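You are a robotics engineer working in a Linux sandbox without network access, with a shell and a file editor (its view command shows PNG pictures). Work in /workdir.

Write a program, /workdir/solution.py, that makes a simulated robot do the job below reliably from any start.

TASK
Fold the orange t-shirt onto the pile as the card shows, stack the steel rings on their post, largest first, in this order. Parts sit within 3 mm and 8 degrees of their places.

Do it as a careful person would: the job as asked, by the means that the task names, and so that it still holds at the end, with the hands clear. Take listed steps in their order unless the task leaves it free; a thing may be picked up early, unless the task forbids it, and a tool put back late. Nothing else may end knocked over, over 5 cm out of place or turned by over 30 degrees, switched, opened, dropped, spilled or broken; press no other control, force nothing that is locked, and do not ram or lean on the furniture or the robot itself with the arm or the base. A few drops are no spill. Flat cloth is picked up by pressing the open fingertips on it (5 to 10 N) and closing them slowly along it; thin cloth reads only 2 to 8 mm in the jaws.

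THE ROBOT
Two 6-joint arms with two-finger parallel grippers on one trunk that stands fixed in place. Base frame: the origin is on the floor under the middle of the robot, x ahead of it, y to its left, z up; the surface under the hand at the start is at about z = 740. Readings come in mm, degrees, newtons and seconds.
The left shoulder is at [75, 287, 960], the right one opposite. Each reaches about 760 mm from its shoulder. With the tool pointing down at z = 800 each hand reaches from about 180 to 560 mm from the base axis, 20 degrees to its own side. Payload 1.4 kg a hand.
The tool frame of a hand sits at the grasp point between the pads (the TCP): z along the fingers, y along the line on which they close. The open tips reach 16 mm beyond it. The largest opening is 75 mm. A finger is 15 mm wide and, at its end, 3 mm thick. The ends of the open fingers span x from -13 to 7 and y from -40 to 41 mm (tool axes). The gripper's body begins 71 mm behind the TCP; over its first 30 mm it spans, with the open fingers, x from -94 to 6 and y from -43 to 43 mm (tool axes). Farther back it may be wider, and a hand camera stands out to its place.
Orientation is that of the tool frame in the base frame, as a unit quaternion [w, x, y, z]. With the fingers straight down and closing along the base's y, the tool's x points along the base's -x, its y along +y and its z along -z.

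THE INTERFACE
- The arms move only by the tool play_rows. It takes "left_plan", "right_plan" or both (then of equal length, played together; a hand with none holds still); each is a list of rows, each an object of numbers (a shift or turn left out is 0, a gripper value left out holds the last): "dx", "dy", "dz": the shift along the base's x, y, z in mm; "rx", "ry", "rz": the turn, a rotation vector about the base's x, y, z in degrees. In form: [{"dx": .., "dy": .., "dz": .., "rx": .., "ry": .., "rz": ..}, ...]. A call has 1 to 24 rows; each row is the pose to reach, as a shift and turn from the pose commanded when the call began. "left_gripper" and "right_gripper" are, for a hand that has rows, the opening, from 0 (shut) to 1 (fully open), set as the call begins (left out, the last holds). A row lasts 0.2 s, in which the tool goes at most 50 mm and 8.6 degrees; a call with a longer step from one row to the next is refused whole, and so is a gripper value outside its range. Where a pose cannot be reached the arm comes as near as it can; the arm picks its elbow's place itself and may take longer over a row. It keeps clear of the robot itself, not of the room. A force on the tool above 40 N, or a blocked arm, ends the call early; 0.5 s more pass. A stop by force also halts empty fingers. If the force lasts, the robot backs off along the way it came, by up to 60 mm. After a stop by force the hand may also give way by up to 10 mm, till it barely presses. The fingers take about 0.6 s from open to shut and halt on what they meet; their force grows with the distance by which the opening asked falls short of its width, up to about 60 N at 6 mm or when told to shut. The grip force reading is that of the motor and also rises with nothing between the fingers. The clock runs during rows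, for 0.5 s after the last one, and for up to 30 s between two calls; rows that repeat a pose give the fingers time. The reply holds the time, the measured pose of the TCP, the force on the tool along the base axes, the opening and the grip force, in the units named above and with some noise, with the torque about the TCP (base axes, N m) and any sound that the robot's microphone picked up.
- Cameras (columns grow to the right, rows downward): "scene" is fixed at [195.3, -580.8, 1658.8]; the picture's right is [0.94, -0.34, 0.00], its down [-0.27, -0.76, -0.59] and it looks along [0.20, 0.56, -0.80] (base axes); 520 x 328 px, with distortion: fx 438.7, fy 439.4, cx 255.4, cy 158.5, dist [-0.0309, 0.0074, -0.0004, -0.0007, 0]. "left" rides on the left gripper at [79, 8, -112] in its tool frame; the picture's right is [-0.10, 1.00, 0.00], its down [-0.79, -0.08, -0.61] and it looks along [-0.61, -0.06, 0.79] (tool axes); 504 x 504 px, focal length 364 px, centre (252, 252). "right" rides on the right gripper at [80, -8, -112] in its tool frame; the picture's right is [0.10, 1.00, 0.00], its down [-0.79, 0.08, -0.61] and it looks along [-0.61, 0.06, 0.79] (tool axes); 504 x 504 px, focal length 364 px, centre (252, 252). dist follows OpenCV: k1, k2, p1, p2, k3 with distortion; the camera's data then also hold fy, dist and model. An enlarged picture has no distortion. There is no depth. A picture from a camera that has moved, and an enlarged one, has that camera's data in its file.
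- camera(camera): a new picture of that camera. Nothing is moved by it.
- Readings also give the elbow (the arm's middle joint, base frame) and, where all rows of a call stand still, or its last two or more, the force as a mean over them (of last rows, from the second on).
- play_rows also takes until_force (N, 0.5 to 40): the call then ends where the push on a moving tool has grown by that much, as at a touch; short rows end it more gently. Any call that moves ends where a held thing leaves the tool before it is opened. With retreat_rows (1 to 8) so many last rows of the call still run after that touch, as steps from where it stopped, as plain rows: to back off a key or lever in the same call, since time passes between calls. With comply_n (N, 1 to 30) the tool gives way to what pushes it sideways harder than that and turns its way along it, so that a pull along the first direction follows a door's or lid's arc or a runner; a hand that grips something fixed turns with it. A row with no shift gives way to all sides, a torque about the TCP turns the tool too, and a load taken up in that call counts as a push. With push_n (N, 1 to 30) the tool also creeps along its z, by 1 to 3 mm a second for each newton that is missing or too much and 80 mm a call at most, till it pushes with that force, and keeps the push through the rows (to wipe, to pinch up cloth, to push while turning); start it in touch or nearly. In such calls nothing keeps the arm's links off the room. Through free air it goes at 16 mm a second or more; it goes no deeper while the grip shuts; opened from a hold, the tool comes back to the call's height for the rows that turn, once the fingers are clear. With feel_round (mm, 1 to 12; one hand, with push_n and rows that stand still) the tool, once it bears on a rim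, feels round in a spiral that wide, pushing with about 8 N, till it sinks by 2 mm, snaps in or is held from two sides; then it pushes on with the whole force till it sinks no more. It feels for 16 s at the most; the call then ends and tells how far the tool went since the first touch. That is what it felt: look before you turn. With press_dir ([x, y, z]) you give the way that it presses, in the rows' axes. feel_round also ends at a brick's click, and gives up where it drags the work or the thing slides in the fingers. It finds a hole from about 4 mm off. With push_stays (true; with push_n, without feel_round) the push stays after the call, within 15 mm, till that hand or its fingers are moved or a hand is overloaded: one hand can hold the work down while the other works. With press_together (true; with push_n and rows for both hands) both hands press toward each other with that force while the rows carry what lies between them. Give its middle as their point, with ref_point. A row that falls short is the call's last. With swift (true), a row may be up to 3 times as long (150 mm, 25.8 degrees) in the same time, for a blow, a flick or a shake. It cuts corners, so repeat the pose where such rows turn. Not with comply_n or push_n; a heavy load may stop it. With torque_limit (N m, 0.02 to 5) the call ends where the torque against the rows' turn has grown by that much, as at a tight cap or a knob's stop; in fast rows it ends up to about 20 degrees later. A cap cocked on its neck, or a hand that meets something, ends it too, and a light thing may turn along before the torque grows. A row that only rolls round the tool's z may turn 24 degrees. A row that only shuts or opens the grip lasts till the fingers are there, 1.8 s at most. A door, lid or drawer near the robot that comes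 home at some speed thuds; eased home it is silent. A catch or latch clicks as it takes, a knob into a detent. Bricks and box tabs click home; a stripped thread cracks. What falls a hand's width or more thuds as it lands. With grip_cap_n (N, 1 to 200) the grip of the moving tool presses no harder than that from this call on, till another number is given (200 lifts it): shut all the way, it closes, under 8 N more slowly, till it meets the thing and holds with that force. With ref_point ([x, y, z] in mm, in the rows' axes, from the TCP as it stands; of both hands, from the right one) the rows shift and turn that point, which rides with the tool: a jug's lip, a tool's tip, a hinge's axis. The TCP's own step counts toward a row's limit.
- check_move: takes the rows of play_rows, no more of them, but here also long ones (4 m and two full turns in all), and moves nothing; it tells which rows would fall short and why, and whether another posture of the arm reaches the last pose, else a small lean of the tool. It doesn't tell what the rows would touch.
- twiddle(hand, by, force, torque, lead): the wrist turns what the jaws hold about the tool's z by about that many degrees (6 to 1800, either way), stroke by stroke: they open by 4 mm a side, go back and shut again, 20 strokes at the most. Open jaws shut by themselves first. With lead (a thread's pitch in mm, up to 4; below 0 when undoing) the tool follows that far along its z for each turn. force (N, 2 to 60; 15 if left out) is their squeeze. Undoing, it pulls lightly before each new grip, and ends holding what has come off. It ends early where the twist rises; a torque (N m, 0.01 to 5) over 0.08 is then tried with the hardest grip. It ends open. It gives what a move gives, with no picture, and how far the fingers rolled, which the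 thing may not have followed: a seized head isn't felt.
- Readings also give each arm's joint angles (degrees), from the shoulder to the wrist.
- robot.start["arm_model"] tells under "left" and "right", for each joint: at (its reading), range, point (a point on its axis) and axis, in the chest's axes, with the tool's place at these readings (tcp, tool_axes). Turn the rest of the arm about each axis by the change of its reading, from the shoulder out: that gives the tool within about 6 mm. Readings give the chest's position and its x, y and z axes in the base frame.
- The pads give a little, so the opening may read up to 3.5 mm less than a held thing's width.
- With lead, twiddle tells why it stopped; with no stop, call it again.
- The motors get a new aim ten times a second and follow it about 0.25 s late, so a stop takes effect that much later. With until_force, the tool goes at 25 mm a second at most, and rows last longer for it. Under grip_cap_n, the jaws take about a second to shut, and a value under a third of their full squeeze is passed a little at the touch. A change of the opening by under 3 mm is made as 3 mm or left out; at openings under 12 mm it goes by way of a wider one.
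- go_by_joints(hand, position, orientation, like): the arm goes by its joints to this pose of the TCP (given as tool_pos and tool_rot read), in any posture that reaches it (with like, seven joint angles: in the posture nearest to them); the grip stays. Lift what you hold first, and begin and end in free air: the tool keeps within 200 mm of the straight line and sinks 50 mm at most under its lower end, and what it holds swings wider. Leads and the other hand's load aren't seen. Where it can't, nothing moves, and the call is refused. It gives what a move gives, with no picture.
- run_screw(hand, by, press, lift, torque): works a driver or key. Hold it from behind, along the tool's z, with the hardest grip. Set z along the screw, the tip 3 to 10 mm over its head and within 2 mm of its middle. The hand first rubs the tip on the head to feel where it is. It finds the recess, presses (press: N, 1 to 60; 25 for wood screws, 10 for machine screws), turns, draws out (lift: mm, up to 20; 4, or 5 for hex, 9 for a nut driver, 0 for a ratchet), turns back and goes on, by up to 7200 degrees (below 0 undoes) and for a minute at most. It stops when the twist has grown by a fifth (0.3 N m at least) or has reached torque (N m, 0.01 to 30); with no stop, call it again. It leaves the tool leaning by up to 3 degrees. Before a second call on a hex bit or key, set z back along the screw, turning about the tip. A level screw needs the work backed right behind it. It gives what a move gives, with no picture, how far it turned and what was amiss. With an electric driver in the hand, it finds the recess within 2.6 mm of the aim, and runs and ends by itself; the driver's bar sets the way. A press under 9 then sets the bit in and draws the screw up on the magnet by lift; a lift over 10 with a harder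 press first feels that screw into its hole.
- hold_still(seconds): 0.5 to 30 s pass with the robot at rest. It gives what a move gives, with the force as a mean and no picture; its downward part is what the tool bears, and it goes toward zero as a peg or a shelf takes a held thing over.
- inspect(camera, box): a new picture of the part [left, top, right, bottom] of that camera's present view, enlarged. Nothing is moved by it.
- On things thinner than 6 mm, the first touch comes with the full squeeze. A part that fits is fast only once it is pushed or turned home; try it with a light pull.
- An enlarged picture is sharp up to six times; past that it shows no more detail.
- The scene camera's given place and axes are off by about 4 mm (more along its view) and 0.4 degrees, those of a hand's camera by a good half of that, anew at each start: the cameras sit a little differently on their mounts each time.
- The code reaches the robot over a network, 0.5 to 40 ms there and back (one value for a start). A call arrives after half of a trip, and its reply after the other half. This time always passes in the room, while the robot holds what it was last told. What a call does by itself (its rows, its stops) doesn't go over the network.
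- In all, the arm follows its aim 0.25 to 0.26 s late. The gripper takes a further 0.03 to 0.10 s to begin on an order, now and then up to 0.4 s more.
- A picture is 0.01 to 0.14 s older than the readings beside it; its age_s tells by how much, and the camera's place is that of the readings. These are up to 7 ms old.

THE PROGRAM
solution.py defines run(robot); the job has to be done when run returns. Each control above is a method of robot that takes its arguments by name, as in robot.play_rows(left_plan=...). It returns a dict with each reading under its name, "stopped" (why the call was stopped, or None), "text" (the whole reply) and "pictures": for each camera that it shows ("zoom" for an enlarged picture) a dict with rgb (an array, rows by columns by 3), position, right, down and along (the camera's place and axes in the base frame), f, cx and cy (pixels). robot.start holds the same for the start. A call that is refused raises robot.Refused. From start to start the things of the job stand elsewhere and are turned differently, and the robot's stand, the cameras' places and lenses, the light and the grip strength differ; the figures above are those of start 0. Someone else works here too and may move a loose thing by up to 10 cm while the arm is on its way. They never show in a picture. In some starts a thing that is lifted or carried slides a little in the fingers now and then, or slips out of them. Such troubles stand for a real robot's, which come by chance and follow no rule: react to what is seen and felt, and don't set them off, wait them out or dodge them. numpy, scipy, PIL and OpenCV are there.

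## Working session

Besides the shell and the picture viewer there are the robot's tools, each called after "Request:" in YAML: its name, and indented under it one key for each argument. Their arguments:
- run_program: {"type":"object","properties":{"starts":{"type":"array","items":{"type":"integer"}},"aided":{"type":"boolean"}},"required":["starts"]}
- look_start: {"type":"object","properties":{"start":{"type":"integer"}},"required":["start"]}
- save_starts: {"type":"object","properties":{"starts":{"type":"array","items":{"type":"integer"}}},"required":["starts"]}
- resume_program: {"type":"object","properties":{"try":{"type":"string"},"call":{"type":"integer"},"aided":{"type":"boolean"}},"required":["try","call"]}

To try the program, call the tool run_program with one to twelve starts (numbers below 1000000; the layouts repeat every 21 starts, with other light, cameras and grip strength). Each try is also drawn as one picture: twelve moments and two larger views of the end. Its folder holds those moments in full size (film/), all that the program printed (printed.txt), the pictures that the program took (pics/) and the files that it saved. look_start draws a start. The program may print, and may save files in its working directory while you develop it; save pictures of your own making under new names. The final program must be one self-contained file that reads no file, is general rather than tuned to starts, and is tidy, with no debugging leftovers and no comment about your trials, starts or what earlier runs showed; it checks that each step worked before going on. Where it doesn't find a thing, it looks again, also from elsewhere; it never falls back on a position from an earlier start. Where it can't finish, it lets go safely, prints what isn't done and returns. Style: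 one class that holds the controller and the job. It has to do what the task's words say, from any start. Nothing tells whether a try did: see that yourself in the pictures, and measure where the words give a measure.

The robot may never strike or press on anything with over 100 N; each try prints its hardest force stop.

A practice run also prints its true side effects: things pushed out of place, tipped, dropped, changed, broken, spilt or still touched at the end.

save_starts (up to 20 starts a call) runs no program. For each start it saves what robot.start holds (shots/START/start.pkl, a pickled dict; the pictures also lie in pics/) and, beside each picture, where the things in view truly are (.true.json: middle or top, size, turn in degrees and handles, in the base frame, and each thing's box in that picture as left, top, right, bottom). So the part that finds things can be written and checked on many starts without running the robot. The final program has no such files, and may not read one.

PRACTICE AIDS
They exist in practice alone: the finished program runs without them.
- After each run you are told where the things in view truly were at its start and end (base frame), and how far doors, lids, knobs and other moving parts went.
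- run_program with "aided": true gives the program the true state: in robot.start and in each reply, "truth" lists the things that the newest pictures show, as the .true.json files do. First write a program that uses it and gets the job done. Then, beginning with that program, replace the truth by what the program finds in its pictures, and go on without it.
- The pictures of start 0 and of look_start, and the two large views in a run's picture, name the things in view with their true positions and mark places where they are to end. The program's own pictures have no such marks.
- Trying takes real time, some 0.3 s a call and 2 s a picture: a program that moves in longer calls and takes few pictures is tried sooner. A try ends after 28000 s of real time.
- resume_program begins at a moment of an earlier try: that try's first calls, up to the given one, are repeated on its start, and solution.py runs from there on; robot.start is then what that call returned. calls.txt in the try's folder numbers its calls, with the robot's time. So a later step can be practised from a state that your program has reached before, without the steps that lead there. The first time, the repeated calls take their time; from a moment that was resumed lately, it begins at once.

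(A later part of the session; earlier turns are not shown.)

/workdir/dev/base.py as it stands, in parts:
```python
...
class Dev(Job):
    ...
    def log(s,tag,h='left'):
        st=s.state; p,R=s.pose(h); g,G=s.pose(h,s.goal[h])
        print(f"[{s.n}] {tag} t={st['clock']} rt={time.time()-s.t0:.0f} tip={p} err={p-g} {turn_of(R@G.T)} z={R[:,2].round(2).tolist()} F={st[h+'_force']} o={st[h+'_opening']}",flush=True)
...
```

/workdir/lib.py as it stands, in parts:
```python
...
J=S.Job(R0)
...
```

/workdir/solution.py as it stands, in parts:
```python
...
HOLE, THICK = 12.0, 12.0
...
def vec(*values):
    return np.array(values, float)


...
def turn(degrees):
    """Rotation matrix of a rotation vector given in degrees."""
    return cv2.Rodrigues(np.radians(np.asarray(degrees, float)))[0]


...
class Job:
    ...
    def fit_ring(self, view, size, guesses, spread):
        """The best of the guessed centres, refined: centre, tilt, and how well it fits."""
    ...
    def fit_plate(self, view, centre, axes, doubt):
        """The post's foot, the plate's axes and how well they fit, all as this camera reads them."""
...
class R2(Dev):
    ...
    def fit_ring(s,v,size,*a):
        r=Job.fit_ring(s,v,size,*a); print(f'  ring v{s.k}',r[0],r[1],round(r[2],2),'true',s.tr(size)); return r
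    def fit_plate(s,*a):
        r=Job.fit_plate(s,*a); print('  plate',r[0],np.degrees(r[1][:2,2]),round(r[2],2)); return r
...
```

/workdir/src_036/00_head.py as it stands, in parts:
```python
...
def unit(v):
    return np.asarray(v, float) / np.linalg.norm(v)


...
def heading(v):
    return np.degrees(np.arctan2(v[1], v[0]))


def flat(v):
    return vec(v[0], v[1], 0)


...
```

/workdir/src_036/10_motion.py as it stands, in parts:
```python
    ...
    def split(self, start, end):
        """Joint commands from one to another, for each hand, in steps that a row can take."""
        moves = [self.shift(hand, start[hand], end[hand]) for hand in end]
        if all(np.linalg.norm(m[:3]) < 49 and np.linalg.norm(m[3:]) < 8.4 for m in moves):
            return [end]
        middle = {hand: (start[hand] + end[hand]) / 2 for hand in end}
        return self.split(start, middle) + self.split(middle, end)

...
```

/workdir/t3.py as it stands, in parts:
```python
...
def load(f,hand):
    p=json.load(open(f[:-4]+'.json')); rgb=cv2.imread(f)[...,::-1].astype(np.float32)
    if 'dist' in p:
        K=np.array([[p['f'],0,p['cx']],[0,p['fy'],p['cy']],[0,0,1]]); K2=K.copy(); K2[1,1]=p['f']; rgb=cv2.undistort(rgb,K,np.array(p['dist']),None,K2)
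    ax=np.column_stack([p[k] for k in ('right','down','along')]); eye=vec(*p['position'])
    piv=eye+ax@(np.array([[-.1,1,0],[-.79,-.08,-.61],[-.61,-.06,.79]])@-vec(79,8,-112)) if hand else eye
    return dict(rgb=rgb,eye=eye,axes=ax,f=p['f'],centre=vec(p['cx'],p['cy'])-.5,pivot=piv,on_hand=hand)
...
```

```bash
cd /workdir; grep -l feel_round dev/*.py runs/*/solution.py src*/*.py 2>/dev/null | head; grep -l feel_round runs/*/calls.txt | head; ls runs | sed 's/_start.*//' | uniq -c | tr '\n' ' '; ls runs/033_start2180 | head -20; grep -h "STOP" runs/033_start*/log.txt | sed 's/STOP [0-9]* //' | cut -c1-100 | sort | uniq -c | sort -rn | head; python3 - <<'E'
import json,glob
t=json.load(open(glob.glob('/workdir/shots/0/pics/*scene*.true.json')[0]))
for x in (t if isinstance(t,list) else t['things']): print({k:v for k,v in x.items() if k!='box'})
E
```

```text
dev/r1.py
runs/012_start0/solution.py
runs/012_start112/solution.py
runs/012_start135/solution.py
runs/012_start158/solution.py
runs/012_start22/solution.py
runs/012_start44/solution.py
runs/012_start66/solution.py
runs/012_start89/solution.py
      1 002       1 003       1 004       4 005       3 006       8 007      12 008       1 009      12 010      12 011       8 012      12 013       4 014       2 015       3 016       8 017       1 018      12 019      12 020       1 021      12 022       1 023       1 024      12 025       1 026      12 027      12 028       1 029      12 030      12 031       1 032      12 033      12 034      12 035      12 036 calls.txt
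ck_hem.pkl
ck_turn.pkl
film
film.png
h0.png
h2.png
h3.png
hp.png
log.txt
o0.png
o1.png
o2.png
o3.png
o4.png
o5.png
o6.png
pics
printed.txt
res0.png
      5 stopped in row 6 (right hand): the held thing left the tool; the commanded pose is now the measured 
      2 stopped in row 5 (right hand): the held thing left the tool; the commanded pose is now the measured 
      1 stopped in row 3 (right hand): the force on the tool passed its limit at 40 N (the readings are from
      1 stopped in row 1 (right hand): the held thing left the tool; the commanded pose is now the measured 
      1 stopped in row 1 (right hand): the force on the tool passed its limit at 40 N (the readings are from
{'name': 'orange t-shirt', 'centre': [415.0, 296.0, 742.0], 'corners': [[182.0, 460.0, 742.0], [185.0, 127.0, 742.0], [533.0, 45.0, 743.0], [527.0, 550.0, 743.0]], 'top_z': 748.0, 'own_corners': [[185.0, 127.0, 742.0], [182.0, 460.0, 742.0], [527.0, 550.0, 743.0], [533.0, 45.0, 743.0]], 'lies_open': 1.0, 'neck': [618.0, 298.0, 742.0]}
{'name': 'large ballast ring', 'centre': [538.0, -168.0, 746.0], 'size': [58.0, 58.0, 12.0], 'yaw': -92.0, 'tilt': 0, 'foot_top_z': [740.0, 752.0]}
{'name': 'medium ballast ring', 'centre': [569.0, -41.0, 746.0], 'size': [49.0, 49.0, 12.0], 'yaw': -77.0, 'tilt': 0, 'foot_top_z': [740.0, 752.0]}
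{'name': 'small ballast ring', 'centre': [487.0, -257.0, 746.0], 'size': [40.0, 40.0, 12.0], 'yaw': 135.0, 'tilt': 0, 'foot_top_z': [740.0, 752.0]}
{'name': 'tiny ballast ring', 'centre': [605.0, -239.0, 746.0], 'size': [31.0, 31.0, 12.0], 'yaw': 64.0, 'tilt': 0, 'foot_top_z': [740.0, 752.0]}
{'name': 'brown carton left bottom flap', 'centre': [250.0, -560.0, 748.0], 'handles': [[220.0, -584.0, 749.0]], 'moves': 'turns', 'axis': [0.0, -1.0, 0.03], 'pivot': [288.0, -560.0, 748.0], 'now': 0.0, 'shut_open': [90.0, 0.0]}
{'name': 'probe box', 'centre': [230.0, -360.0, 755.0], 'size': [120.0, 45.0, 30.0], 'yaw': -87.0, 'tilt': 0, 'foot_top_z': [740.0, 770.0]}
{'name': 'brown carton left wall', 'centre': [335.0, -560.0, 748.0], 'moves': 'turns', 'axis': [-1.0, 0.0, 0.0], 'pivot': [335.0, -635.0, 749.0], 'now': 2.0, 'shut_open': [90.0, 0.0]}
{'name': 'gauge block box', 'centre': [320.0, -360.0, 754.0], 'size': [90.0, 52.0, 28.0], 'yaw': -94.0, 'tilt': 0, 'foot_top_z': [740.0, 768.0]}
{'name': 'brown carton front bottom flap', 'centre': [246.0, -595.0, 742.0], 'handles': [[216.0, -559.0, 742.0]], 'moves': 'turns', 'axis': [0.0, 1.0, 0.0], 'pivot': [284.0, -595.0, 742.0], 'now': 0.0, 'shut_open': [90.0, 0.0]}
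{'name': 'brown carton', 'centre': [335.0, -595.0, 742.0], 'size': [220.0, 101.0, 4.0], 'yaw': -90.0, 'tilt': 0, 'foot_top_z': [740.0, 743.0]}
{'name': 'load cell box', 'centre': [410.0, -360.0, 760.0], 'size': [70.0, 52.0, 40.0], 'yaw': -85.0, 'tilt': 0, 'foot_top_z': [740.0, 780.0]}
{'name': 'brown carton left top flap', 'centre': [420.0, -560.0, 748.0], 'handles': [[450.0, -560.0, 748.0]], 'moves': 'turns', 'axis': [0.0, 1.0, -0.03], 'pivot': [382.0, -560.0, 748.0], 'now': 0.0, 'shut_open': [90.0, 0.0]}
{'name': 'brown carton front top flap', 'centre': [424.0, -595.0, 742.0], 'handles': [[454.0, -595.0, 742.0]], 'moves': 'turns', 'axis': [0.0, -1.0, 0.0], 'pivot': [386.0, -595.0, 742.0], 'now': 0.0, 'shut_open': [90.0, 0.0]}
{'name': 'brown carton back bottom flap', 'centre': [246.0, -745.0, 751.0], 'handles': [[216.0, -781.0, 751.0]], 'moves': 'turns', 'axis': [0.0, -1.0, 0.0], 'pivot': [284.0, -745.0, 751.0], 'now': 0.0, 'shut_open': [90.0, 0.0]}
{'name': 'folded orange t-shirt', 'centre': [288.0, -175.0, 771.0], 'size': [189.0, 229.0, 21.0], 'yaw': -87.0, 'tilt': 0, 'foot_top_z': [761.0, 782.0]}
```

```bash
cd /workdir; python3 - <<'E'
import re,glob,numpy as np
np.set_printoptions(precision=1,suppress=True,linewidth=200)
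num=lambda s:np.array([float(x) for x in s.replace(',',' ').split()])
for d in sorted(glob.glob('runs/033_start*')):
    L=open(d+'/log.txt').read()
    H=[(num(m[0]),num(m[1]),num(m[2]),num(m[3])) for m in re.findall(r'HOLE mouth \[(.*?)\] way \[(.*?)\] tilt \[(.*?)\] miss \[(.*?)\]',L)]
    ok=[];bad=[]
    for a,b in zip(H,H[1:]):
        if b[1][2]>7: ok.append(np.r_[a[1],b[1][:2]])
        elif b[3][2]>12: bad.append(np.r_[a[1],b[1]])
    print(d[-4:],'ok',len(ok),'bad',len(bad),'looks',len(H))
    for o in ok: print('   ok ',o)
    if bad: print('   bad mean',np.mean(bad,0),'sd',np.std(bad,0))
E
```

```text
2019 ok 3 bad 19 looks 157
   ok  [-0.6  0.4  1.5 -0.7  0.5]
   ok  [13.  -0.9  4.  13.6  9. ]
   ok  [-0.2  0.9 -6.5 -1.5 -0.7]
   bad mean [ 0.4  0.3 -5.4 -6.1 -2.3 -1.1] sd [0.6 0.7 2.5 2.7 1.  1.1]
2043 ok 5 bad 3 looks 33
   ok  [-2.9 -2.3 -8.4  0.3 -0.4]
   ok  [ 0.3 -0.4 14.2  0.4 -0.5]
   ok  [ 0.8 -1.1 -5.9 -0.2 -0.5]
   ok  [-0.8 -0.5 -7.2 -2.2 -0.7]
   ok  [-0.2 -0.6 -6.8 -2.4 -1.1]
   bad mean [-0.2 -0.1 -4.4 -2.7 -1.1 -1.1] sd [1.2 0.2 2.2 0.4 0.7 0. ]
2067 ok 4 bad 0 looks 19
   ok  [-0.5 -0.3 -2.5 -1.  -0.5]
   ok  [ 0.2  0.1 -6.2 -1.2 -0.5]
   ok  [-0.1  0.2 -6.9 -1.4 -0.4]
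   ok  [ 0.8 -0.1 -6.6 -2.3 -1.1]
2089 ok 0 bad 0 looks 0
2113 ok 4 bad 2 looks 32
   ok  [ 0.8  0.7 -1.7 -0.7 -0.3]
   ok  [ 0.1  0.2 -2.1 -1.8 -0.8]
   ok  [ 0.7 -0.9 -6.4 -1.8 -1.2]
   ok  [-0.2 -0.  -0.2 -1.8 -0.7]
   bad mean [ 0.3  0.  -7.  -3.3 -1.9 -0.3] sd [0.2 0.  1.5 0.1 0.  0.1]
2136 ok 4 bad 1 looks 19
   ok  [ 0.   0.8 -8.8 -0.5  0.1]
   ok  [-0.1  0.1 -5.7 -1.5 -0.5]
   ok  [ -0.6   0.  -10.   -2.1  -0.9]
   ok  [ 0.5  0.1 -8.2 -2.4 -1.1]
   bad mean [-0.1 -0.6 -2.4 -2.3 -2.3 -1.2] sd [0. 0. 0. 0. 0. 0.]
2158 ok 4 bad 0 looks 17
   ok  [-1.  -0.6 -6.6 -0.  -0.1]
   ok  [ 0.3  0.6 -5.8 -1.3 -0.3]
   ok  [ 0.8 -0.8 -5.  -0.9 -0.6]
   ok  [ -0.5  -0.6 -10.   -2.2  -1.1]
2180 ok 4 bad 14 looks 94
   ok  [-0.1  1.3 -1.5  0.5  0.4]
   ok  [ 1.5 -0.2 -6.  -1.5  0.1]
   ok  [-1.   0.8 -6.1 -1.7  0. ]
   ok  [ 0.3 -0.3 -8.8 -1.5  0.4]
   bad mean [ 0.3 -0.2 -7.3 -1.5 -1.3 -2.2] sd [0.8 0.6 2.7 1.2 0.7 0.7]
2203 ok 4 bad 3 looks 34
   ok  [-0.5  0.1 -3.9 -0.1 -0.4]
   ok  [ 0.7  0.4 -8.1 -1.2 -0.5]
   ok  [ 0.6 -0.1 -6.  -1.7 -0.9]
   ok  [-0.8 -1.  -4.9 -2.1 -1.5]
   bad mean [ 0.1  0.8 -5.6 -3.9 -0.4 -0.5] sd [0.3 0.1 1.2 0.5 0.4 0.9]
2209 ok 4 bad 3 looks 40
   ok  [ 0.1  0.8 -4.3 -0.9  0.6]
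   ok  [ 0.2  0.4 -6.  -1.1  0.6]
   ok  [ 0.1  1.2 -6.4 -1.1  0.8]
   ok  [ 0.1  1.2 -6.9 -1.5  1.2]
   bad mean [ 0.9  0.6 -4.  -2.8 -0.3  0.1] sd [0.2 0.3 0.7 0.4 0.5 0.3]
2234 ok 4 bad 22 looks 136
   ok  [ 0.6  0.3 -5.  -0.4 -0.3]
   ok  [-0.8  0.6 -6.9 -0.7  0.7]
   ok  [ 1.   0.3 -5.2 -0.8  0.7]
   ok  [ 0.3  0.5 -7.7 -0.7  0.8]
   bad mean [ 0.2 -0.2 -5.7 -1.9 -1.2  0.2] sd [0.8 0.7 1.1 1.4 0.6 0.8]
2249 ok 5 bad 13 looks 71
   ok  [ 0.8  1.1 -1.3 -0.5 -1.2]
   ok  [ 1.9  2.  -0.2 -1.  -1.8]
   ok  [ 0.4  0.3  0.  -0.9 -1.9]
   ok  [ 0.1 -0.3 -0.3 -0.3 -0.9]
   ok  [ -0.8  -0.3 -10.   -1.   -1.3]
   bad mean [ 0.1  0.3 -4.  -1.3 -0.5  0.2] sd [0.7 0.5 2.7 2.1 1.6 0.6]
```

```bash
cd /workdir; python3 - <<'E'
import re,glob,numpy as np,pickle
np.set_printoptions(precision=1,suppress=True,linewidth=200)
num=lambda s:np.array([float(x) for x in s.replace(',',' ').split()])
first=True
for d in sorted(glob.glob('runs/033_start*')):
    L=open(d+'/log.txt').read()
    Z=sorted(glob.glob(d+'/v*_zoom.pkl'))
    if not Z: continue
    P=[]
    for z in Z[:1]+Z[len(Z)//2:len(Z)//2+1]+Z[-1:]:
        T=pickle.load(open(z,'rb'))['truth']
        for t in T:
            if 'post' in t['name'] or 'stand' in t['name'] or 'plate' in t['name']:
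                if first: print(t); first=False
                P.append(t['centre'])
    rows={}; size=None
    for l in L.split('\n'):
        m=re.match(r'PICK ([\d.]+)',l)
        if m: size=m[1]
        m=re.search(r'way \[(.*?)\].*miss \[(.*?)\].*TOP \[(.+?)\]',l)
        if m and num(m[2])[2]<10 and num(m[1])[2]<0: rows.setdefault(size,[]).append(num(m[3]))
    print(d[-4:],P)
    print('    ',*[f"{k}:{np.median(v,0)-[*P[0][:2],811.5]}({len(v)})" for k,v in rows.items()])
E
cat dev/r1.py | sed -n 1,47p; grep -h -i "feel\|felt" runs/012_start*/log.txt runs/012_start*/printed.txt | cut -c1-260 | head -20
```

```text
2019 []
H='right'; RR=(H,); Z3=np.zeros(3)
def quat(R): q=Rotation.from_matrix(R).as_quat(); return [float(q[3]),*map(float,q[:3])]
class R1(Dev):
    def shot(s,name,c=H):
        pic=s.cam(c); d=dict(pic,tcp=s.tcp(c),rot=s.pose(c)[1],truth=s.state.get('truth'),opening=s.opening(c)); pickle.dump(d,open(name+'.pkl','wb')); save(name+'.png',pic['rgb']); return pic
    def plate(s,pic):
        f=pic['rgb'].astype(float); m=((f[...,2]-f[...,0])/(f[...,2]+10)>.45).astype(np.uint8)
        n,lab,st,ce=cv2.connectedComponentsWithStats(m); best=None
        for i in range(1,n):
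            if st[i,4]<150: continue
            y,x=np.nonzero(lab==i); P=back(pic,np.c_[x,y]+.5,744)[:,:2]; c,wh,a=cv2.minAreaRect(P.astype(np.float32))
            if c[0]>400 and (best is None or st[i,4]>best[0]): best=(st[i,4],c,wh,a)
        print('plate',best and np.round([*best[1],*best[2],best[3]],1)); return best and A(*best[1],0)
    def sync(s):
        tcp,R=s.chain(H,s.goal[H])[:2]
        s.call('go_by_joints',hand=H,position=tcp.tolist(),orientation=quat(R),like=np.insert(s.goal[H],2,0).tolist()); s.sent[H]=s.goal[H].copy(); s.log('sync',H)
def run(robot):
    quiet(); b=R1(robot); k=startno()//21%12
    b.travel({'left':(A(270,300,1000),attitude(0))},0)
    T={t['name']:t for t in robot.start['truth']}; post=None
    for i,y in enumerate((-280,-80)):
        b.travel({H:(A(440,y,990),attitude(0,0,10))},0,hold=1,point=Z3); pic=b.shot(f's{i}'); p=b.plate(pic); post=p if p is not None else post
        T.update({t['name']:t for t in b.state['truth']})
    b.sync(); b.move_by(RR,-30*UP,hold=1); b.log('down',H)
    bear=heading(post-A(60,-300,0))
    b.travel({H:(post+900*UP,attitude(bear))},75,hold=1); post=b.plate(b.shot('p0'))
    b.move({H:(post+835*UP,None)},hold=1); b.settle(RR); pic=b.shot('p1'); post=b.plate(pic)
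    b.move({H:(post+815*UP,None)},hold=1); b.settle(RR); pic=b.shot('p2'); post=b.plate(pic); b.log('post',H)
    if k<3: save('pz.png',b.zoom((190,150,330,290),H)['rgb'])
    for j,(n,D) in enumerate((('large',58),('medium',49),('small',40),('tiny',31))):
        t=T.get(n+' ballast ring')
        if not t: continue
        c=A(*t['centre'][:2],0); r=np.hypot(c[0]-60,c[1]+300); be=heading(c-A(60,-300,0)); p=max(0,(r-480)/4.5)
        if p>33: print('far',n); continue
        R=attitude(be,0,p); w=min(75,D+22)
        b.travel({H:(c+850*UP,R)},w,hold=1); b.shot(f'{n}0'); t=b.truth(n+' ballast ring') or t; c=A(*t['centre'][:2],0); c-=R[:,2]*[1,1,0]*-6
        b.move({H:(c+772*UP,R)},pace=25,hold=1); b.settle(RR); b.shot(f'{n}1')
        b.move({H:(c+739*UP,R)},pace=10,hold=1); b.log('at '+n,H)
        b.grip(RR,0,2); b.log('shut',H)
        b.move_by(RR,110*UP,pace=25)
        R=attitude(bear if p<12 else bear-70,0,p); hole=A(0,0,10)
        b.travel({H:(post+860*UP,R)},point=hole,hold=1); b.shot(f'{n}2'); print(b.truth(n+' ballast ring'))
        b.move({H:(post+835*UP,R)},point=hole,hold=1); b.settle(RR); b.shot(f'{n}3'); print(b.truth(n+' ballast ring')); b.log('over',H)
        r=b.call('play_rows',right_plan=[{}]*2,push_n=6,feel_round=7,press_dir=[0,0,-1]); print(r['text'][r['text'].find('chest axes'):][:900]); b.log('felt',H)
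        b.shot(f'{n}4'); print(b.truth(n+' ballast ring'))
        b.sent[H]=b.goal[H]=b.joints(H); b.grip(RR,w,2); b.move_by(RR,(880-b.pose(H)[0][2])*UP,pace=25); b.log('up',H); b.sync()
    b.shot('end')
[36] felt t=47.6 rt=71 tip=[498.9 -72.1 806. ] err=[ 15.    4.9 -23.2] [ 1.9 -2.9  0.7] z=[0.1, 0.06, -0.99] F=[1.2, 0.4, 1.3] o=55.9
[55] felt t=85.1 rt=138 tip=[485.2 -84.5 808.2] err=[  0.7  -2.7 -22.2] [0.4 0.8 0.2] z=[0.24, -0.23, -0.94] F=[-1.2, 3.9, 5.3] o=47.1
[77] felt t=123.5 rt=211 tip=[481.7 -82.6 815.5] err=[ -2.   -5.6 -13.6] [ 1.7 -2.3  0.7] z=[0.07, 0.05, -1.0] F=[2.4, 2.5, 6.2] o=39.1
[99] felt t=160.8 rt=295 tip=[481.  -84.5 830.4] err=[-3.2 -3.   0.4] [1.1 3.3 2.2] z=[0.14, -0.15, -0.98] F=[1.3, 2.6, 7.8] o=29.6
[35] felt t=34.9 rt=50 tip=[495.7 -79.3 812. ] err=[  2.2   1.7 -18.6] [ 0.2 -0.6  0.2] z=[0.29, -0.25, -0.92] F=[0.4, 1.2, -0.5] o=56.0
[56] felt t=63.4 rt=92 tip=[498.1 -81.8 810.8] err=[  4.7  -1.  -19.6] [ 0. -2.  1.] z=[0.28, -0.23, -0.93] F=[0.3, 0.0, -0.5] o=46.8
[77] felt t=96.2 rt=143 tip=[499.9 -73.6 805. ] err=[  6.6   2.2 -24.6] [ 1.1 -2.  -1.2] z=[0.17, 0.09, -0.98] F=[-0.9, -0.6, 2.2] o=38.0
[99] felt t=121.1 rt=192 tip=[501.8 -72.9 807.4] err=[  9.    3.1 -21.8] [ 0.5 -1.1 -0.4] z=[0.08, 0.04, -1.0] F=[-1.7, -0.5, 2.0] o=29.2
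[35] felt t=44.3 rt=67 tip=[ 496.1 -119.7  803.9] err=[ 11.    6.  -25.1] [ 2.  -4.6 -0.9] z=[0.08, 0.03, -1.0] F=[-1.6, -0.1, -0.9] o=55.9
[55] felt t=82.5 rt=135 tip=[ 501.2 -127.2  818.3] err=[ 15.7   3.2 -12.1] [ 2.9 -6.  -0.5] z=[0.32, -0.21, -0.92] F=[0.9, 4.8, 7.3] o=48.5
[77] felt t=124.4 rt=198 tip=[ 497.6 -125.6  805.2] err=[ 12.4   4.4 -24.6] [ 3.4 -3.3  1.6] z=[0.22, -0.11, -0.97] F=[-5.0, 0.9, 7.6] o=0.0
[96] felt t=160.6 rt=274 tip=[ 483.9 -122.5  813.3] err=[ -1.1   3.1 -15.7] [ 2.3 -5.6  0.8] z=[0.1, 0.04, -0.99] F=[4.9, 2.2, 7.0] o=29.2
[35] felt t=45.6 rt=67 tip=[ 499.5 -177.   781.2] err=[ 15.4   2.6 -47.8] [ 2.5 -4.1 -1.2] z=[0.07, 0.04, -1.0] F=[-2.0, 0.6, -2.1] o=55.9
[56] felt t=84.3 rt=125 tip=[ 501.3 -180.8  813.3] err=[ 17.6   3.1 -16.6] [ 1.  -4.   1.3] z=[0.21, -0.17, -0.96] F=[-3.7, -0.5, 5.1] o=48.3
[76] felt t=126.0 rt=180 tip=[ 501.  -177.9  778.1] err=[ 17.3   5.9 -51.7] [ 2.3 -5.5 -1.3] z=[0.21, -0.13, -0.97] F=[0.1, -0.4, 0.7] o=0.0
[98] felt t=165.1 rt=249 tip=[ 492.  -177.4  811.8] err=[  7.9   2.2 -17.2] [ 1.9 -1.  -1. ] z=[0.02, 0.03, -1.0] F=[2.9, 4.2, 9.9] o=29.6
[34] felt t=47.4 rt=73 tip=[490.  -71.9 815.4] err=[  0.2  -1.3 -13.8] [ 0.7 -2.6 -0.7] z=[0.11, 0.04, -0.99] F=[2.7, 2.6, 9.2] o=55.9
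[56] felt t=87.1 rt=143 tip=[494.3 -74.8 819. ] err=[  3.8   0.7 -11.6] [ 2.6 -1.2  1.7] z=[0.3, -0.2, -0.93] F=[2.5, 4.0, 6.1] o=46.7
[78] felt t=128.2 rt=218 tip=[494.  -72.7 815.7] err=[  4.    2.4 -14.1] [ 1.6 -3.1 -0.1] z=[0.22, -0.13, -0.97] F=[-1.5, 3.3, 5.7] o=38.0
[100] felt t=166.3 rt=301 tip=[479.  -72.3 814.9] err=[-11.3  -2.  -14.6] [ 1.2 -0.1 -0.1] z=[0.13, 0.09, -0.99] F=[-3.1, -2.0, 3.1] o=29.3Traceback (most recent call last):
  File "<stdin>", line 23, in <module>
IndexError: list index out of range
```

```bash
cd /workdir; python3 - <<'E'
import re,glob,numpy as np,pickle
np.set_printoptions(precision=1,suppress=True,linewidth=200)
num=lambda s:np.array([float(x) for x in s.replace(',',' ').split()])
for d in sorted(glob.glob('runs/033_start*')):
    L=open(d+'/log.txt').read()
    Z=sorted(glob.glob(d+'/v*_zoom.pkl'))
    if not Z: continue
    T=pickle.load(open(Z[-1],'rb'))['truth']
    P=np.array([t['centre'] for t in T if 'ring' in t['name']])
    P=P[P[:,2]>750]
    rows={}; size=None
    for l in L.split('\n'):
        m=re.match(r'PICK ([\d.]+)',l)
        if m: size=m[1]
        m=re.search(r'way \[(.*?)\].*miss \[(.*?)\].*TOP \[(.+?)\]',l)
        if m: rows.setdefault((size[:2],'on' if num(m[1])[2]>5 else 'hit' if num(m[2])[2]>12 else 'air'),[]).append(num(m[3]))
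    print(d[-4:],P.tolist())
    print('    ',*[f"{k[0]}{k[1]}:{np.median(v,0)-[*P.mean(0)[:2],811.5]}({len(v)})" for k,v in rows.items()])
E
```

```text
2019 [[480.0, -82.0, 754.0], [480.0, -82.0, 766.0]]
     58air:[ 0.5  0.5 -0.7](2) 58on:[ 0.3  0.5 -0.9](1) 49air:[-0.6 -0.4 -0.3](131) 49hit:[-1.4 -0.2 -0.2](19) 49on:[ 0.2 -0.3  1.5](4)
2043 [[480.0, -82.0, 754.0], [480.0, -82.0, 766.0], [480.0, -82.0, 778.0], [480.0, -82.0, 790.0]]
     58air:[ 0.4  0.  -0.7](14) 58hit:[-0.2  0.4 -0.6](3) 58on:[ 0.4  0.5 -1.4](2) 49air:[-0.8 -0.1 -1.1](5) 49on:[-0.2  0.5 -1.1](1) 40air:[-1.8 -0.7  0.4](3) 40on:[-2.2 -0.7  0.8](1) 31air:[-1.5  0.   0.7](3) 31on:[-2.4 -0.1  0.7](1)
2067 [[481.0, -132.0, 754.0], [481.0, -132.0, 766.0], [480.0, -133.0, 778.0], [480.0, -133.0, 790.0]]
     58air:[ 0.1  0.3 -1.3](3) 58on:[-0.5  0.  -0.2](1) 49air:[-0.3 -0.2 -0.1](3) 49on:[-0.7  0.   0.6](1) 40air:[-0.6  0.4 -0.4](3) 40on:[-1.9  0.1  0.4](1) 31air:[-1.7 -0.6  1.5](6) 31on:[-1.8 -0.6  1.2](1)
2113 [[481.0, -132.0, 754.0], [480.0, -132.0, 766.0], [479.0, -132.0, 778.0], [479.0, -132.0, 790.0]]
     58air:[ 1.7  0.6 -2.6](2) 58on:[ 0.6 -0.3 -1. ](1) 49air:[ 0.2 -0.2  0. ](9) 49hit:[-1.1 -0.9  0.2](2) 49on:[-0.6 -0.8  0.5](1) 40air:[-0.4 -0.1  0.2](4) 40on:[-0.6 -0.2  0.8](1) 31air:[-0.4 -0.4  0.6](11) 31on:[-0.6 -0.7  0.9](1)
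2136 [[480.0, -132.0, 754.0], [479.0, -132.0, 766.0], [480.0, -132.0, 778.0], [480.0, -132.0, 790.0]]
     58air:[ 0.2  0.1 -1. ](5) 58hit:[-0.1 -0.3 -0.7](1) 58on:[ 0.8  0.1 -1.2](1) 49air:[-0.1 -0.2 -0.4](4) 49on:[-0.2 -0.5 -0.2](1) 40air:[-1.1 -0.3  1.3](2) 40on:[-0.9 -0.9  1.6](1) 31air:[-1.2 -0.9  1.3](3) 31on:[-2.1 -1.1  1.3](1)
2158 [[480.0, -132.0, 754.0], [480.0, -133.0, 766.0], [479.0, -132.0, 778.0], [480.0, -132.0, 790.0]]
     58air:[ 0.2  0.4 -1.2](4) 58on:[ 0.2  0.2 -1.3](1) 49air:[-0.4 -0.1 -0.3](4) 49on:[-0.1 -0.1  0. ](1) 40air:[ 0.1 -0.1 -0.5](3) 40on:[-0.6 -0.3  0.2](1) 31air:[-1.4 -0.4  1.7](2) 31on:[-1.9  0.2  2.2](1)
2180 [[481.0, -132.0, 754.0], [479.0, -132.0, 766.0], [481.0, -132.0, 778.0], [480.0, -132.0, 790.0]]
     58air:[ 1.4  0.8 -1.8](50) 58hit:[ 1.3  0.2 -2. ](12) 58on:[ 1.2  0.4 -1.6](1) 49air:[-1.4  0.8 -0.7](5) 49on:[-0.8  0.1 -0.2](1) 40air:[-1.9  1.1 -0.3](15) 40hit:[-2.1  0.8 -0.3](1) 40on:[-1.9  1.  -0.2](1) 31air:[-1.2  0.7  0. ](6) 31hit:[-0.8 -0.3  0.2](1) 31on:[-1.8  1.4  0.9](1)
2203 [[481.0, -182.0, 754.0], [480.0, -182.0, 766.0], [480.0, -182.0, 778.0], [480.0, -182.0, 790.0]]
     58air:[ 0.2  0.  -1.4](3) 58on:[ 0.6 -0.4 -1. ](1) 49air:[-0.6 -0.6 -0.7](9) 49hit:[-0.4 -1.  -1.2](1) 49on:[-0.4 -0.5 -0.3](1) 40air:[-1.5 -0.6  0.5](8) 40hit:[-1.8 -0.9  0.4](1) 40on:[-0.9 -0.9 -0.1](1) 31air:[-1.4 -1.   0.8](7) 31hit:[-2.2 -1.4  0.9](1) 31on:[-1.4 -1.5  0.9](1)
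2209 [[531.0, -182.0, 754.0], [530.0, -182.0, 766.0], [530.0, -182.0, 778.0], [530.0, -182.0, 790.0]]
     58air:[ 0.   1.  -0.8](3) 58on:[-0.1  0.6 -0.9](1) 49air:[-0.6  1.4  0.5](12) 49hit:[-0.7  1.   0.3](2) 49on:[-1.4  0.6  0.8](1) 40air:[-1.   1.4  0.8](12) 40hit:[-0.8  1.2  1. ](1) 40on:[-1.4  0.8  1. ](1) 31air:[-1.3  1.9  1.1](6) 31on:[-1.8  1.2  1.2](1)
2234 [[480.0, -82.0, 754.0], [480.0, -82.0, 766.0], [480.0, -82.0, 778.0], [480.0, -82.0, 790.0]]
     58air:[ 0.1  0.8 -0.8](16) 58hit:[ 0.1  0.2 -1.1](3) 58on:[-0.4  0.7 -0.4](1) 49air:[ 0.2  0.9 -0.2](15) 49hit:[ 0.4  0.2 -0.2](2) 49on:[-0.7  0.7  0.4](1) 40air:[-0.1  1.   0.9](6) 40hit:[0.2 1.2 0.9](1) 40on:[-0.8  1.7  0.7](1) 31air:[-0.7  1.8  1.3](73) 31hit:[-0.9  1.4  1.1](16) 31on:[-0.7  1.8  0.6](1)
2249 [[481.0, -82.0, 754.0], [481.0, -82.0, 766.0], [480.0, -82.0, 778.0], [480.0, -82.0, 790.0]]
     58air:[-0.4 -0.5 -0.5](9) 58hit:[-1.1 -1.4 -0.7](1) 58on:[-1.  -1.2 -0.1](1) 49air:[-0.9 -1.7  0.3](24) 49hit:[-1.  -2.   0.5](6) 49on:[-0.4 -1.8  0.3](2) 40air:[-0.7 -2.2  1. ](3) 40on:[-0.8 -0.9 -0.3](1) 31air:[-0.8 -2.3  1.4](17) 31hit:[-1.4 -2.3  1.3](6) 31on:[-0.5 -1.3  0.7](1)
```

```bash
cd /workdir; nproc; cat lib.py | head -30; cat > ev_hole.py <<'E'
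import re,glob,numpy as np,pickle,sys
from multiprocessing import Pool
from lib import *
import solution as S
np.set_printoptions(precision=1,suppress=True,linewidth=200)
def items():
    for d in sorted(glob.glob('runs/033_start*')):
        L=open(d+'/log.txt').read().split('\n'); size=None; out=[]; cnt={}
        for a,b in zip(L,L[1:]):
            m=re.match(r'PICK ([\d.]+)',a)
            if m: size=float(m[1])
            m=re.match(r'  ring v(\d+)',a)
            if m and b.startswith('  HOLE'):
                cnt[size]=cnt.get(size,0)+1
                if cnt[size]<=5: out.append((size,glob.glob(f'{d}/v{int(m[1]):03d}_zoom.pkl')[0]))
        if out: yield d,out
def one(a):
    d,out=a; res=[]
    v0=pickle.load(open(out[0][1],'rb')); first=v0['post']
    for size,f in out:
        v=pickle.load(open(f,'rb')); v['rgb']=v['rgb'].astype(np.float32)
        t=[t for t in v['truth'] if 'ring' in t['name'] and t['size'][0]==size]
        if not t: continue
        c=np.array(t[0]['centre'],float); post=np.array([round(c[0]/50-9.6)*50+480,round((c[1]+82)/50)*50-82,811.5])
        tcp,rot=v['pivot'],v['rot']
        g=tcp+[(x,y,z) for x in range(-22,12) for y in range(-4,5) for z in range(0,26)]@rot.T
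        ce,tilt,sh=J.fit_ring(v,size,g,S.vec(4,4,4,5,5)); mouth=ce-S.turn([*tilt,0])[:,2]*6
        row=[]
        for base,doubt in ((v['post'],1.5),(first,1.5),(first,.5),(first,.1)):
            foot,axes,_=J.fit_plate(v,v['post'][0],base[1],doubt)
            level=S.turn(np.degrees(np.cross(axes[:,2],S.UP)))
            row.append(c-6*S.UP+level@(foot+S.POST*axes[:,2]-mouth)-post)
        res.append((size,np.array(row),(ce-tcp)@rot,tilt))
    return d,res
if __name__=='__main__':
    R=Pool(4).map(one,list(items())); pickle.dump(R,open('/tmp/hole.pkl','wb'))
    A=[]
    for d,res in R:
        for size in S.RINGS:
            r=[x[1] for x in res if x[0]==size]
            if r: m=np.median(r,0); A.append((size,m)); print(d[-4:],size,m.ravel(),np.median([x[2] for x in res if x[0]==size],0))
    for size in S.RINGS:
        M=np.array([m for s,m in A if s==size]); print(size,'mean',M.mean(0).ravel(),'sd',M.std(0).ravel())
E
time OMP_NUM_THREADS=1 python3 ev_hole.py
```

```text
2
import cv2,numpy as np,glob,pickle,importlib.util,re,json,ast
np.set_printoptions(precision=1,suppress=True,linewidth=170)
spec=importlib.util.spec_from_file_location('sol','/workdir/solution.py'); S=importlib.util.module_from_spec(spec); spec.loader.exec_module(S)
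globals().update({k:v for k,v in vars(S).items() if not k.startswith('__')})
class R0: start=pickle.load(open('/workdir/shots/0/start.pkl','rb'))
J=S.Job(R0)
def camview(h,q):
    tcp,rot=J.chain(h,q)[:2]; sg=SIDE[h]
    ax=rot@np.array([[-.1*sg,1,0],[-.79,-.08*sg,-.61],[-.61,-.06*sg,.79]]).T
    return dict(eye=tcp+rot@[79,8*sg,-112],axes=ax,f=364,centre=np.array([251.5,251.5]),on_hand=True,rgb=np.zeros((504,504,3)),pivot=tcp)
2019 58.0 [ 0.4  0.5 -0.9  0.2  0.6 -0.8 -0.2  0.7 -0.7 -0.4  0.7 -0.7] [-4.3  1.2 15.8]
2019 49.0 [-0.9 -0.3 -0.5 -1.  -0.3 -0.4 -0.9 -0.1 -0.4 -1.   0.2 -0.4] [ 0.4  1.  15.5]
2043 58.0 [ 0.4  0.3 -0.5  0.3  0.3 -0.5 -0.5  0.5 -0.4 -0.8  0.7 -0.3] [-6.   1.2 11.3]
2043 49.0 [-0.9 -0.1 -1.1 -0.7 -0.1 -1.1 -0.7  0.3 -1.  -0.7  0.6 -1. ] [-2.6  0.7 15.9]
2043 40.0 [-1.8 -0.7  0.6 -1.8 -0.6  0.6 -1.7 -0.2  0.6 -1.7  0.2  0.6] [-1.5  1.2 14.6]
2043 31.0 [-1.8 -0.   0.7 -1.8 -0.   0.7 -1.9  0.   0.7 -1.9  0.2  0.7] [-1.1  1.1 12.5]
2067 58.0 [ 0.6 -0.2 -0.8  0.6 -0.2 -0.8  0.8  0.1 -0.7  0.9  0.3 -0.6] [-1.8  0.  11.5]
2067 49.0 [ 0.  -0.6  0.   0.1 -0.4  0.1  0.3 -0.2  0.2  0.2  0.   0.2] [-1.8  0.2 12.1]
2067 40.0 [-0.5 -0.2 -0.2 -0.4 -0.1 -0.2 -0.2  0.2 -0.1 -0.1  0.6 -0.1] [-0.4  0.1 12.2]
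2067 31.0 [-1.2 -1.   1.5 -1.2 -0.9  1.5 -0.8 -0.7  1.6 -0.8 -0.4  1.7] [-4.3  0.5 13.6]
2113 58.0 [ 0.7  0.5 -2.   0.7  0.5 -2.   0.8  0.7 -1.9  0.7  0.9 -1.7] [-2.7  0.1 10.9]
2113 49.0 [ 0.  -0.2  0.1  0.  -0.   0.1  0.1  0.4  0.2 -0.1  0.6  0.3] [-7.7  0.2 12.9]
2113 40.0 [-0.8 -0.2  0.2 -0.6  0.1  0.2 -0.4  0.5  0.4 -0.6  1.   0.4] [-6.1  0.4 14.7]
2113 31.0 [-0.8 -0.5  0.5 -0.7 -0.3  0.6 -0.5 -0.   0.7 -0.4  0.4  0.8] [ 0.5  0.2 12.9]
2136 58.0 [-0.1  0.  -0.9 -0.   0.  -1.   0.1  0.1 -0.8 -0.1  0.4 -0.6] [-6.1  0.3 19.2]
2136 49.0 [-0.5 -0.5 -0.2 -0.5 -0.4 -0.2 -0.3 -0.1 -0.1 -0.4  0.4  0.1] [-5.1  0.4 20.1]
2136 40.0 [-1.1 -0.6  1.4 -1.1 -0.5  1.5 -1.  -0.3  1.5 -1.2 -0.   1.6] [-6.3  0.5 21.1]
2136 31.0 [-1.6 -1.   1.2 -1.6 -1.   1.3 -1.4 -0.6  1.3 -1.6 -0.2  1.4] [-4.4  0.5 21.4]
2158 58.0 [-0.   0.  -1.2  0.1  0.1 -1.1 -0.   0.1 -1.1 -0.3  0.5 -1.1] [-2.9  1.1 17.6]
2158 49.0 [-0.7 -0.3 -0.3 -0.6 -0.2 -0.3 -0.5 -0.1 -0.3 -0.7  0.3 -0.2] [-4.3  0.9 17.7]
2158 40.0 [-0.5 -0.5 -0.3 -0.5 -0.3 -0.3 -0.5 -0.2 -0.2 -0.8  0.2 -0.2] [-1.1  0.9 18.1]
2158 31.0 [-1.9 -0.6  1.9 -1.9 -0.6  2.  -1.9 -0.2  2.  -2.   0.2  2. ] [-5.7  0.9 20. ]
2180 58.0 [ 1.1  0.8 -1.6  0.7  0.7 -1.4  0.   0.4 -1.3 -0.3  0.3 -1.1] [-6.1  0.4 12.7]
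2180 49.0 [-1.   0.8 -0.8 -1.   0.7 -0.8 -1.   0.4 -0.8 -1.1  0.1 -0.8] [-5.8  0.3 12.8]
2180 40.0 [-1.5  1.1 -0.2 -1.5  0.9 -0.1 -1.5  0.8 -0.1 -1.6  0.6 -0.1] [-6.6  0.2 13.5]
2180 31.0 [-1.1  0.7  0.1 -1.   0.7  0.1 -1.1  0.6  0.1 -1.3  0.7  0. ] [-1.5  0.2 13.5]
2203 58.0 [ 0.6 -0.1 -1.2  0.6 -0.1 -1.1  0.1  0.3 -0.9 -0.2  0.6 -0.8] [-3.5  1.6 16.2]
2203 49.0 [-0.2 -0.6 -1.1 -0.1 -0.4 -1.1 -0.1  0.  -1.1 -0.3  0.5 -1. ] [-3.1  1.6 16.2]
2203 40.0 [-1.  -0.7  0.4 -0.9 -0.5  0.4 -1.   0.1  0.4 -1.3  0.5  0.4] [-0.4  1.8 17.1]
2203 31.0 [-1.4 -1.2  0.8 -1.3 -1.   0.8 -1.2 -0.7  0.8 -1.6 -0.4  0.8] [-2.3  1.9 17.8]
2209 58.0 [ 0.2  0.9 -0.9  0.2  0.8 -0.9  0.4  0.8 -0.8  0.7  1.  -0.8] [-1.8  1.1 12.6]
2209 49.0 [-0.2  1.3  0.5 -0.1  1.2  0.5  0.1  1.2  0.5  0.4  1.3  0.6] [-2.9  1.4 13.9]
2209 40.0 [-0.1  1.5  0.8 -0.   1.5  0.8  0.   1.3  0.9  0.2  1.5  1. ] [-2.9  1.5 14.4]
2209 31.0 [-1.3  1.9  0.9 -1.1  1.8  0.9 -0.9  1.8  1.  -0.7  1.8  1. ] [-1.   1.2 14.7]
2234 58.0 [ 0.   0.7 -0.8  0.1  0.7 -0.8  0.1  0.6 -0.8  0.2  0.6 -0.8] [-1.9 -1.  13.5]
2234 49.0 [ 0.1  0.8 -0.1  0.1  0.8 -0.2  0.2  0.8 -0.1  0.2  0.7 -0. ] [ 4.  -0.6 13.2]
2234 40.0 [ 0.1  1.   0.8  0.1  0.9  0.8  0.   0.9  0.8 -0.2  0.8  0.9] [ 3.5 -1.4 18.5]
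2234 31.0 [-1.   1.7  1.  -1.   1.7  1.1 -0.7  1.4  1.1 -0.7  1.1  1.2] [-2.2 -1.  14.9]
2249 58.0 [-0.4 -0.5 -0.5 -0.3 -0.5 -0.5 -0.1 -0.4 -0.4  0.  -0.5 -0.3] [-5.1 -2.2  8.1]
2249 49.0 [-0.2 -1.6  0.5 -0.  -1.5  0.5  0.5 -1.1  0.6  0.8 -0.8  0.6] [-3.1 -1.9 16.2]
2249 40.0 [-0.2 -1.7  0.9 -0.1 -1.7  0.9  0.3 -1.5  1.   0.6 -1.2  1. ] [-4.  -2.   8.5]
2249 31.0 [-0.4 -2.2  1.4 -0.3 -2.1  1.4  0.2 -2.1  1.4  0.3 -1.9  1.5] [-4.4 -1.9  9.3]
58.0 mean [ 0.3  0.3 -1.   0.3  0.3 -1.   0.1  0.4 -0.9  0.   0.5 -0.8] sd [0.4 0.4 0.4 0.3 0.4 0.4 0.4 0.4 0.4 0.5 0.4 0.4]
49.0 mean [-0.4 -0.1 -0.3 -0.3 -0.1 -0.3 -0.2  0.1 -0.2 -0.3  0.4 -0.1] sd [0.4 0.8 0.5 0.4 0.7 0.5 0.5 0.6 0.6 0.6 0.5 0.6]
40.0 mean [-0.8 -0.1  0.4 -0.7 -0.   0.5 -0.6  0.2  0.5 -0.7  0.4  0.5] sd [0.6 0.9 0.5 0.6 0.9 0.5 0.6 0.7 0.5 0.7 0.7 0.6]
31.0 mean [-1.3 -0.2  1.  -1.2 -0.2  1.  -1.  -0.   1.1 -1.1  0.2  1.1] sd [0.5 1.2 0.5 0.5 1.2 0.5 0.6 1.  0.5 0.7 0.9 0.5]
real	1m59.069s
user	2m38.749s
sys	1m3.570s
```

```bash
cd /workdir; cat > ev2.py <<'E'
from ev_hole import *
R=pickle.load(open('/tmp/hole.pkl','rb')); A=[]
for d,res in R:
    v=pickle.load(open(sorted(glob.glob(d+'/v*_zoom.pkl'))[2],'rb')); rot=v['rot']; x=S.unit(S.flat(rot[:,0])); B=np.column_stack([-x,np.cross(S.UP,-x),S.UP])
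    s=d[-4:]+f' yaw {S.heading(-x):4.0f} '
    for size in S.RINGS:
        r=[x[1] for x in res if x[0]==size]
        if r: m=(np.median(r,0)-[0,.4,0])@B; A.append((size,m)); s+=str(m[2])
    print(s)
for size in S.RINGS:
    M=np.array([m for s,m in A if s==size]); print(size,'mean',M.mean(0).ravel(),'sd',M.std(0).ravel())
E
python3 ev2.py
```

```text
2019 yaw    8 [-0.2  0.3 -0.7][-0.9 -0.4 -0.4]
2043 yaw    7 [-0.4  0.1 -0.4][-0.7 -0.  -1. ][-1.7 -0.4  0.6][-1.9 -0.1  0.7]
2067 yaw   21 [ 0.7 -0.6 -0.7][ 0.1 -0.7  0.2][-0.2 -0.1 -0.1][-1.2 -0.7  1.6]
2113 yaw   22 [ 0.9 -0.  -1.9][ 0.1 -0.1  0.2][-0.3  0.3  0.4][-0.6 -0.2  0.7]
2136 yaw   22 [-0.1 -0.3 -0.8][-0.5 -0.3 -0.1][-1.2 -0.3  1.5][-1.7 -0.4  1.3]
2158 yaw   23 [-0.1 -0.3 -1.1][-0.6 -0.2 -0.3][-0.7 -0.4 -0.2][-1.9  0.1  2. ]
2180 yaw  -19 [ 0.   0.  -1.3][-0.9 -0.3 -0.8][-1.5 -0.1 -0.1][-1.1 -0.1  0.1]
2203 yaw   16 [ 0.1 -0.1 -0.9][-0.2 -0.3 -1.1][-1.   0.   0.4][-1.5 -0.7  0.8]
2209 yaw  -64 [-0.2  0.6 -0.8][-0.7  0.4  0.5][-0.8  0.4  0.9][-1.6 -0.2  1. ]
2234 yaw  -53 [-0.1  0.2 -0.8][-0.2  0.4 -0.1][-0.4  0.4  0.8][-1.2  0.   1.1]
2249 yaw   66 [-0.8 -0.2 -0.4][-1.2 -1.1  0.6][-1.6 -1.   1. ][-2.2 -1.2  1.4]
58.0 mean [ 0.1 -0.1 -1.   0.1 -0.1 -1.  -0.  -0.  -0.9 -0.1  0.1 -0.8] sd [0.5 0.4 0.4 0.5 0.4 0.4 0.4 0.3 0.4 0.5 0.3 0.4]
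49.0 mean [-0.8 -0.4 -0.3 -0.7 -0.4 -0.3 -0.5 -0.2 -0.2 -0.5 -0.  -0.1] sd [0.5 0.4 0.5 0.5 0.4 0.5 0.4 0.4 0.6 0.4 0.5 0.6]
40.0 mean [-1.2 -0.3  0.4 -1.1 -0.3  0.5 -1.  -0.1  0.5 -0.9  0.1  0.5] sd [0.5 0.5 0.5 0.5 0.4 0.5 0.5 0.4 0.5 0.5 0.5 0.6]
31.0 mean [-1.8 -0.5  1.  -1.7 -0.4  1.  -1.5 -0.3  1.1 -1.4 -0.1  1.1] sd [0.4 0.4 0.5 0.4 0.3 0.5 0.4 0.4 0.5 0.5 0.4 0.5]
```

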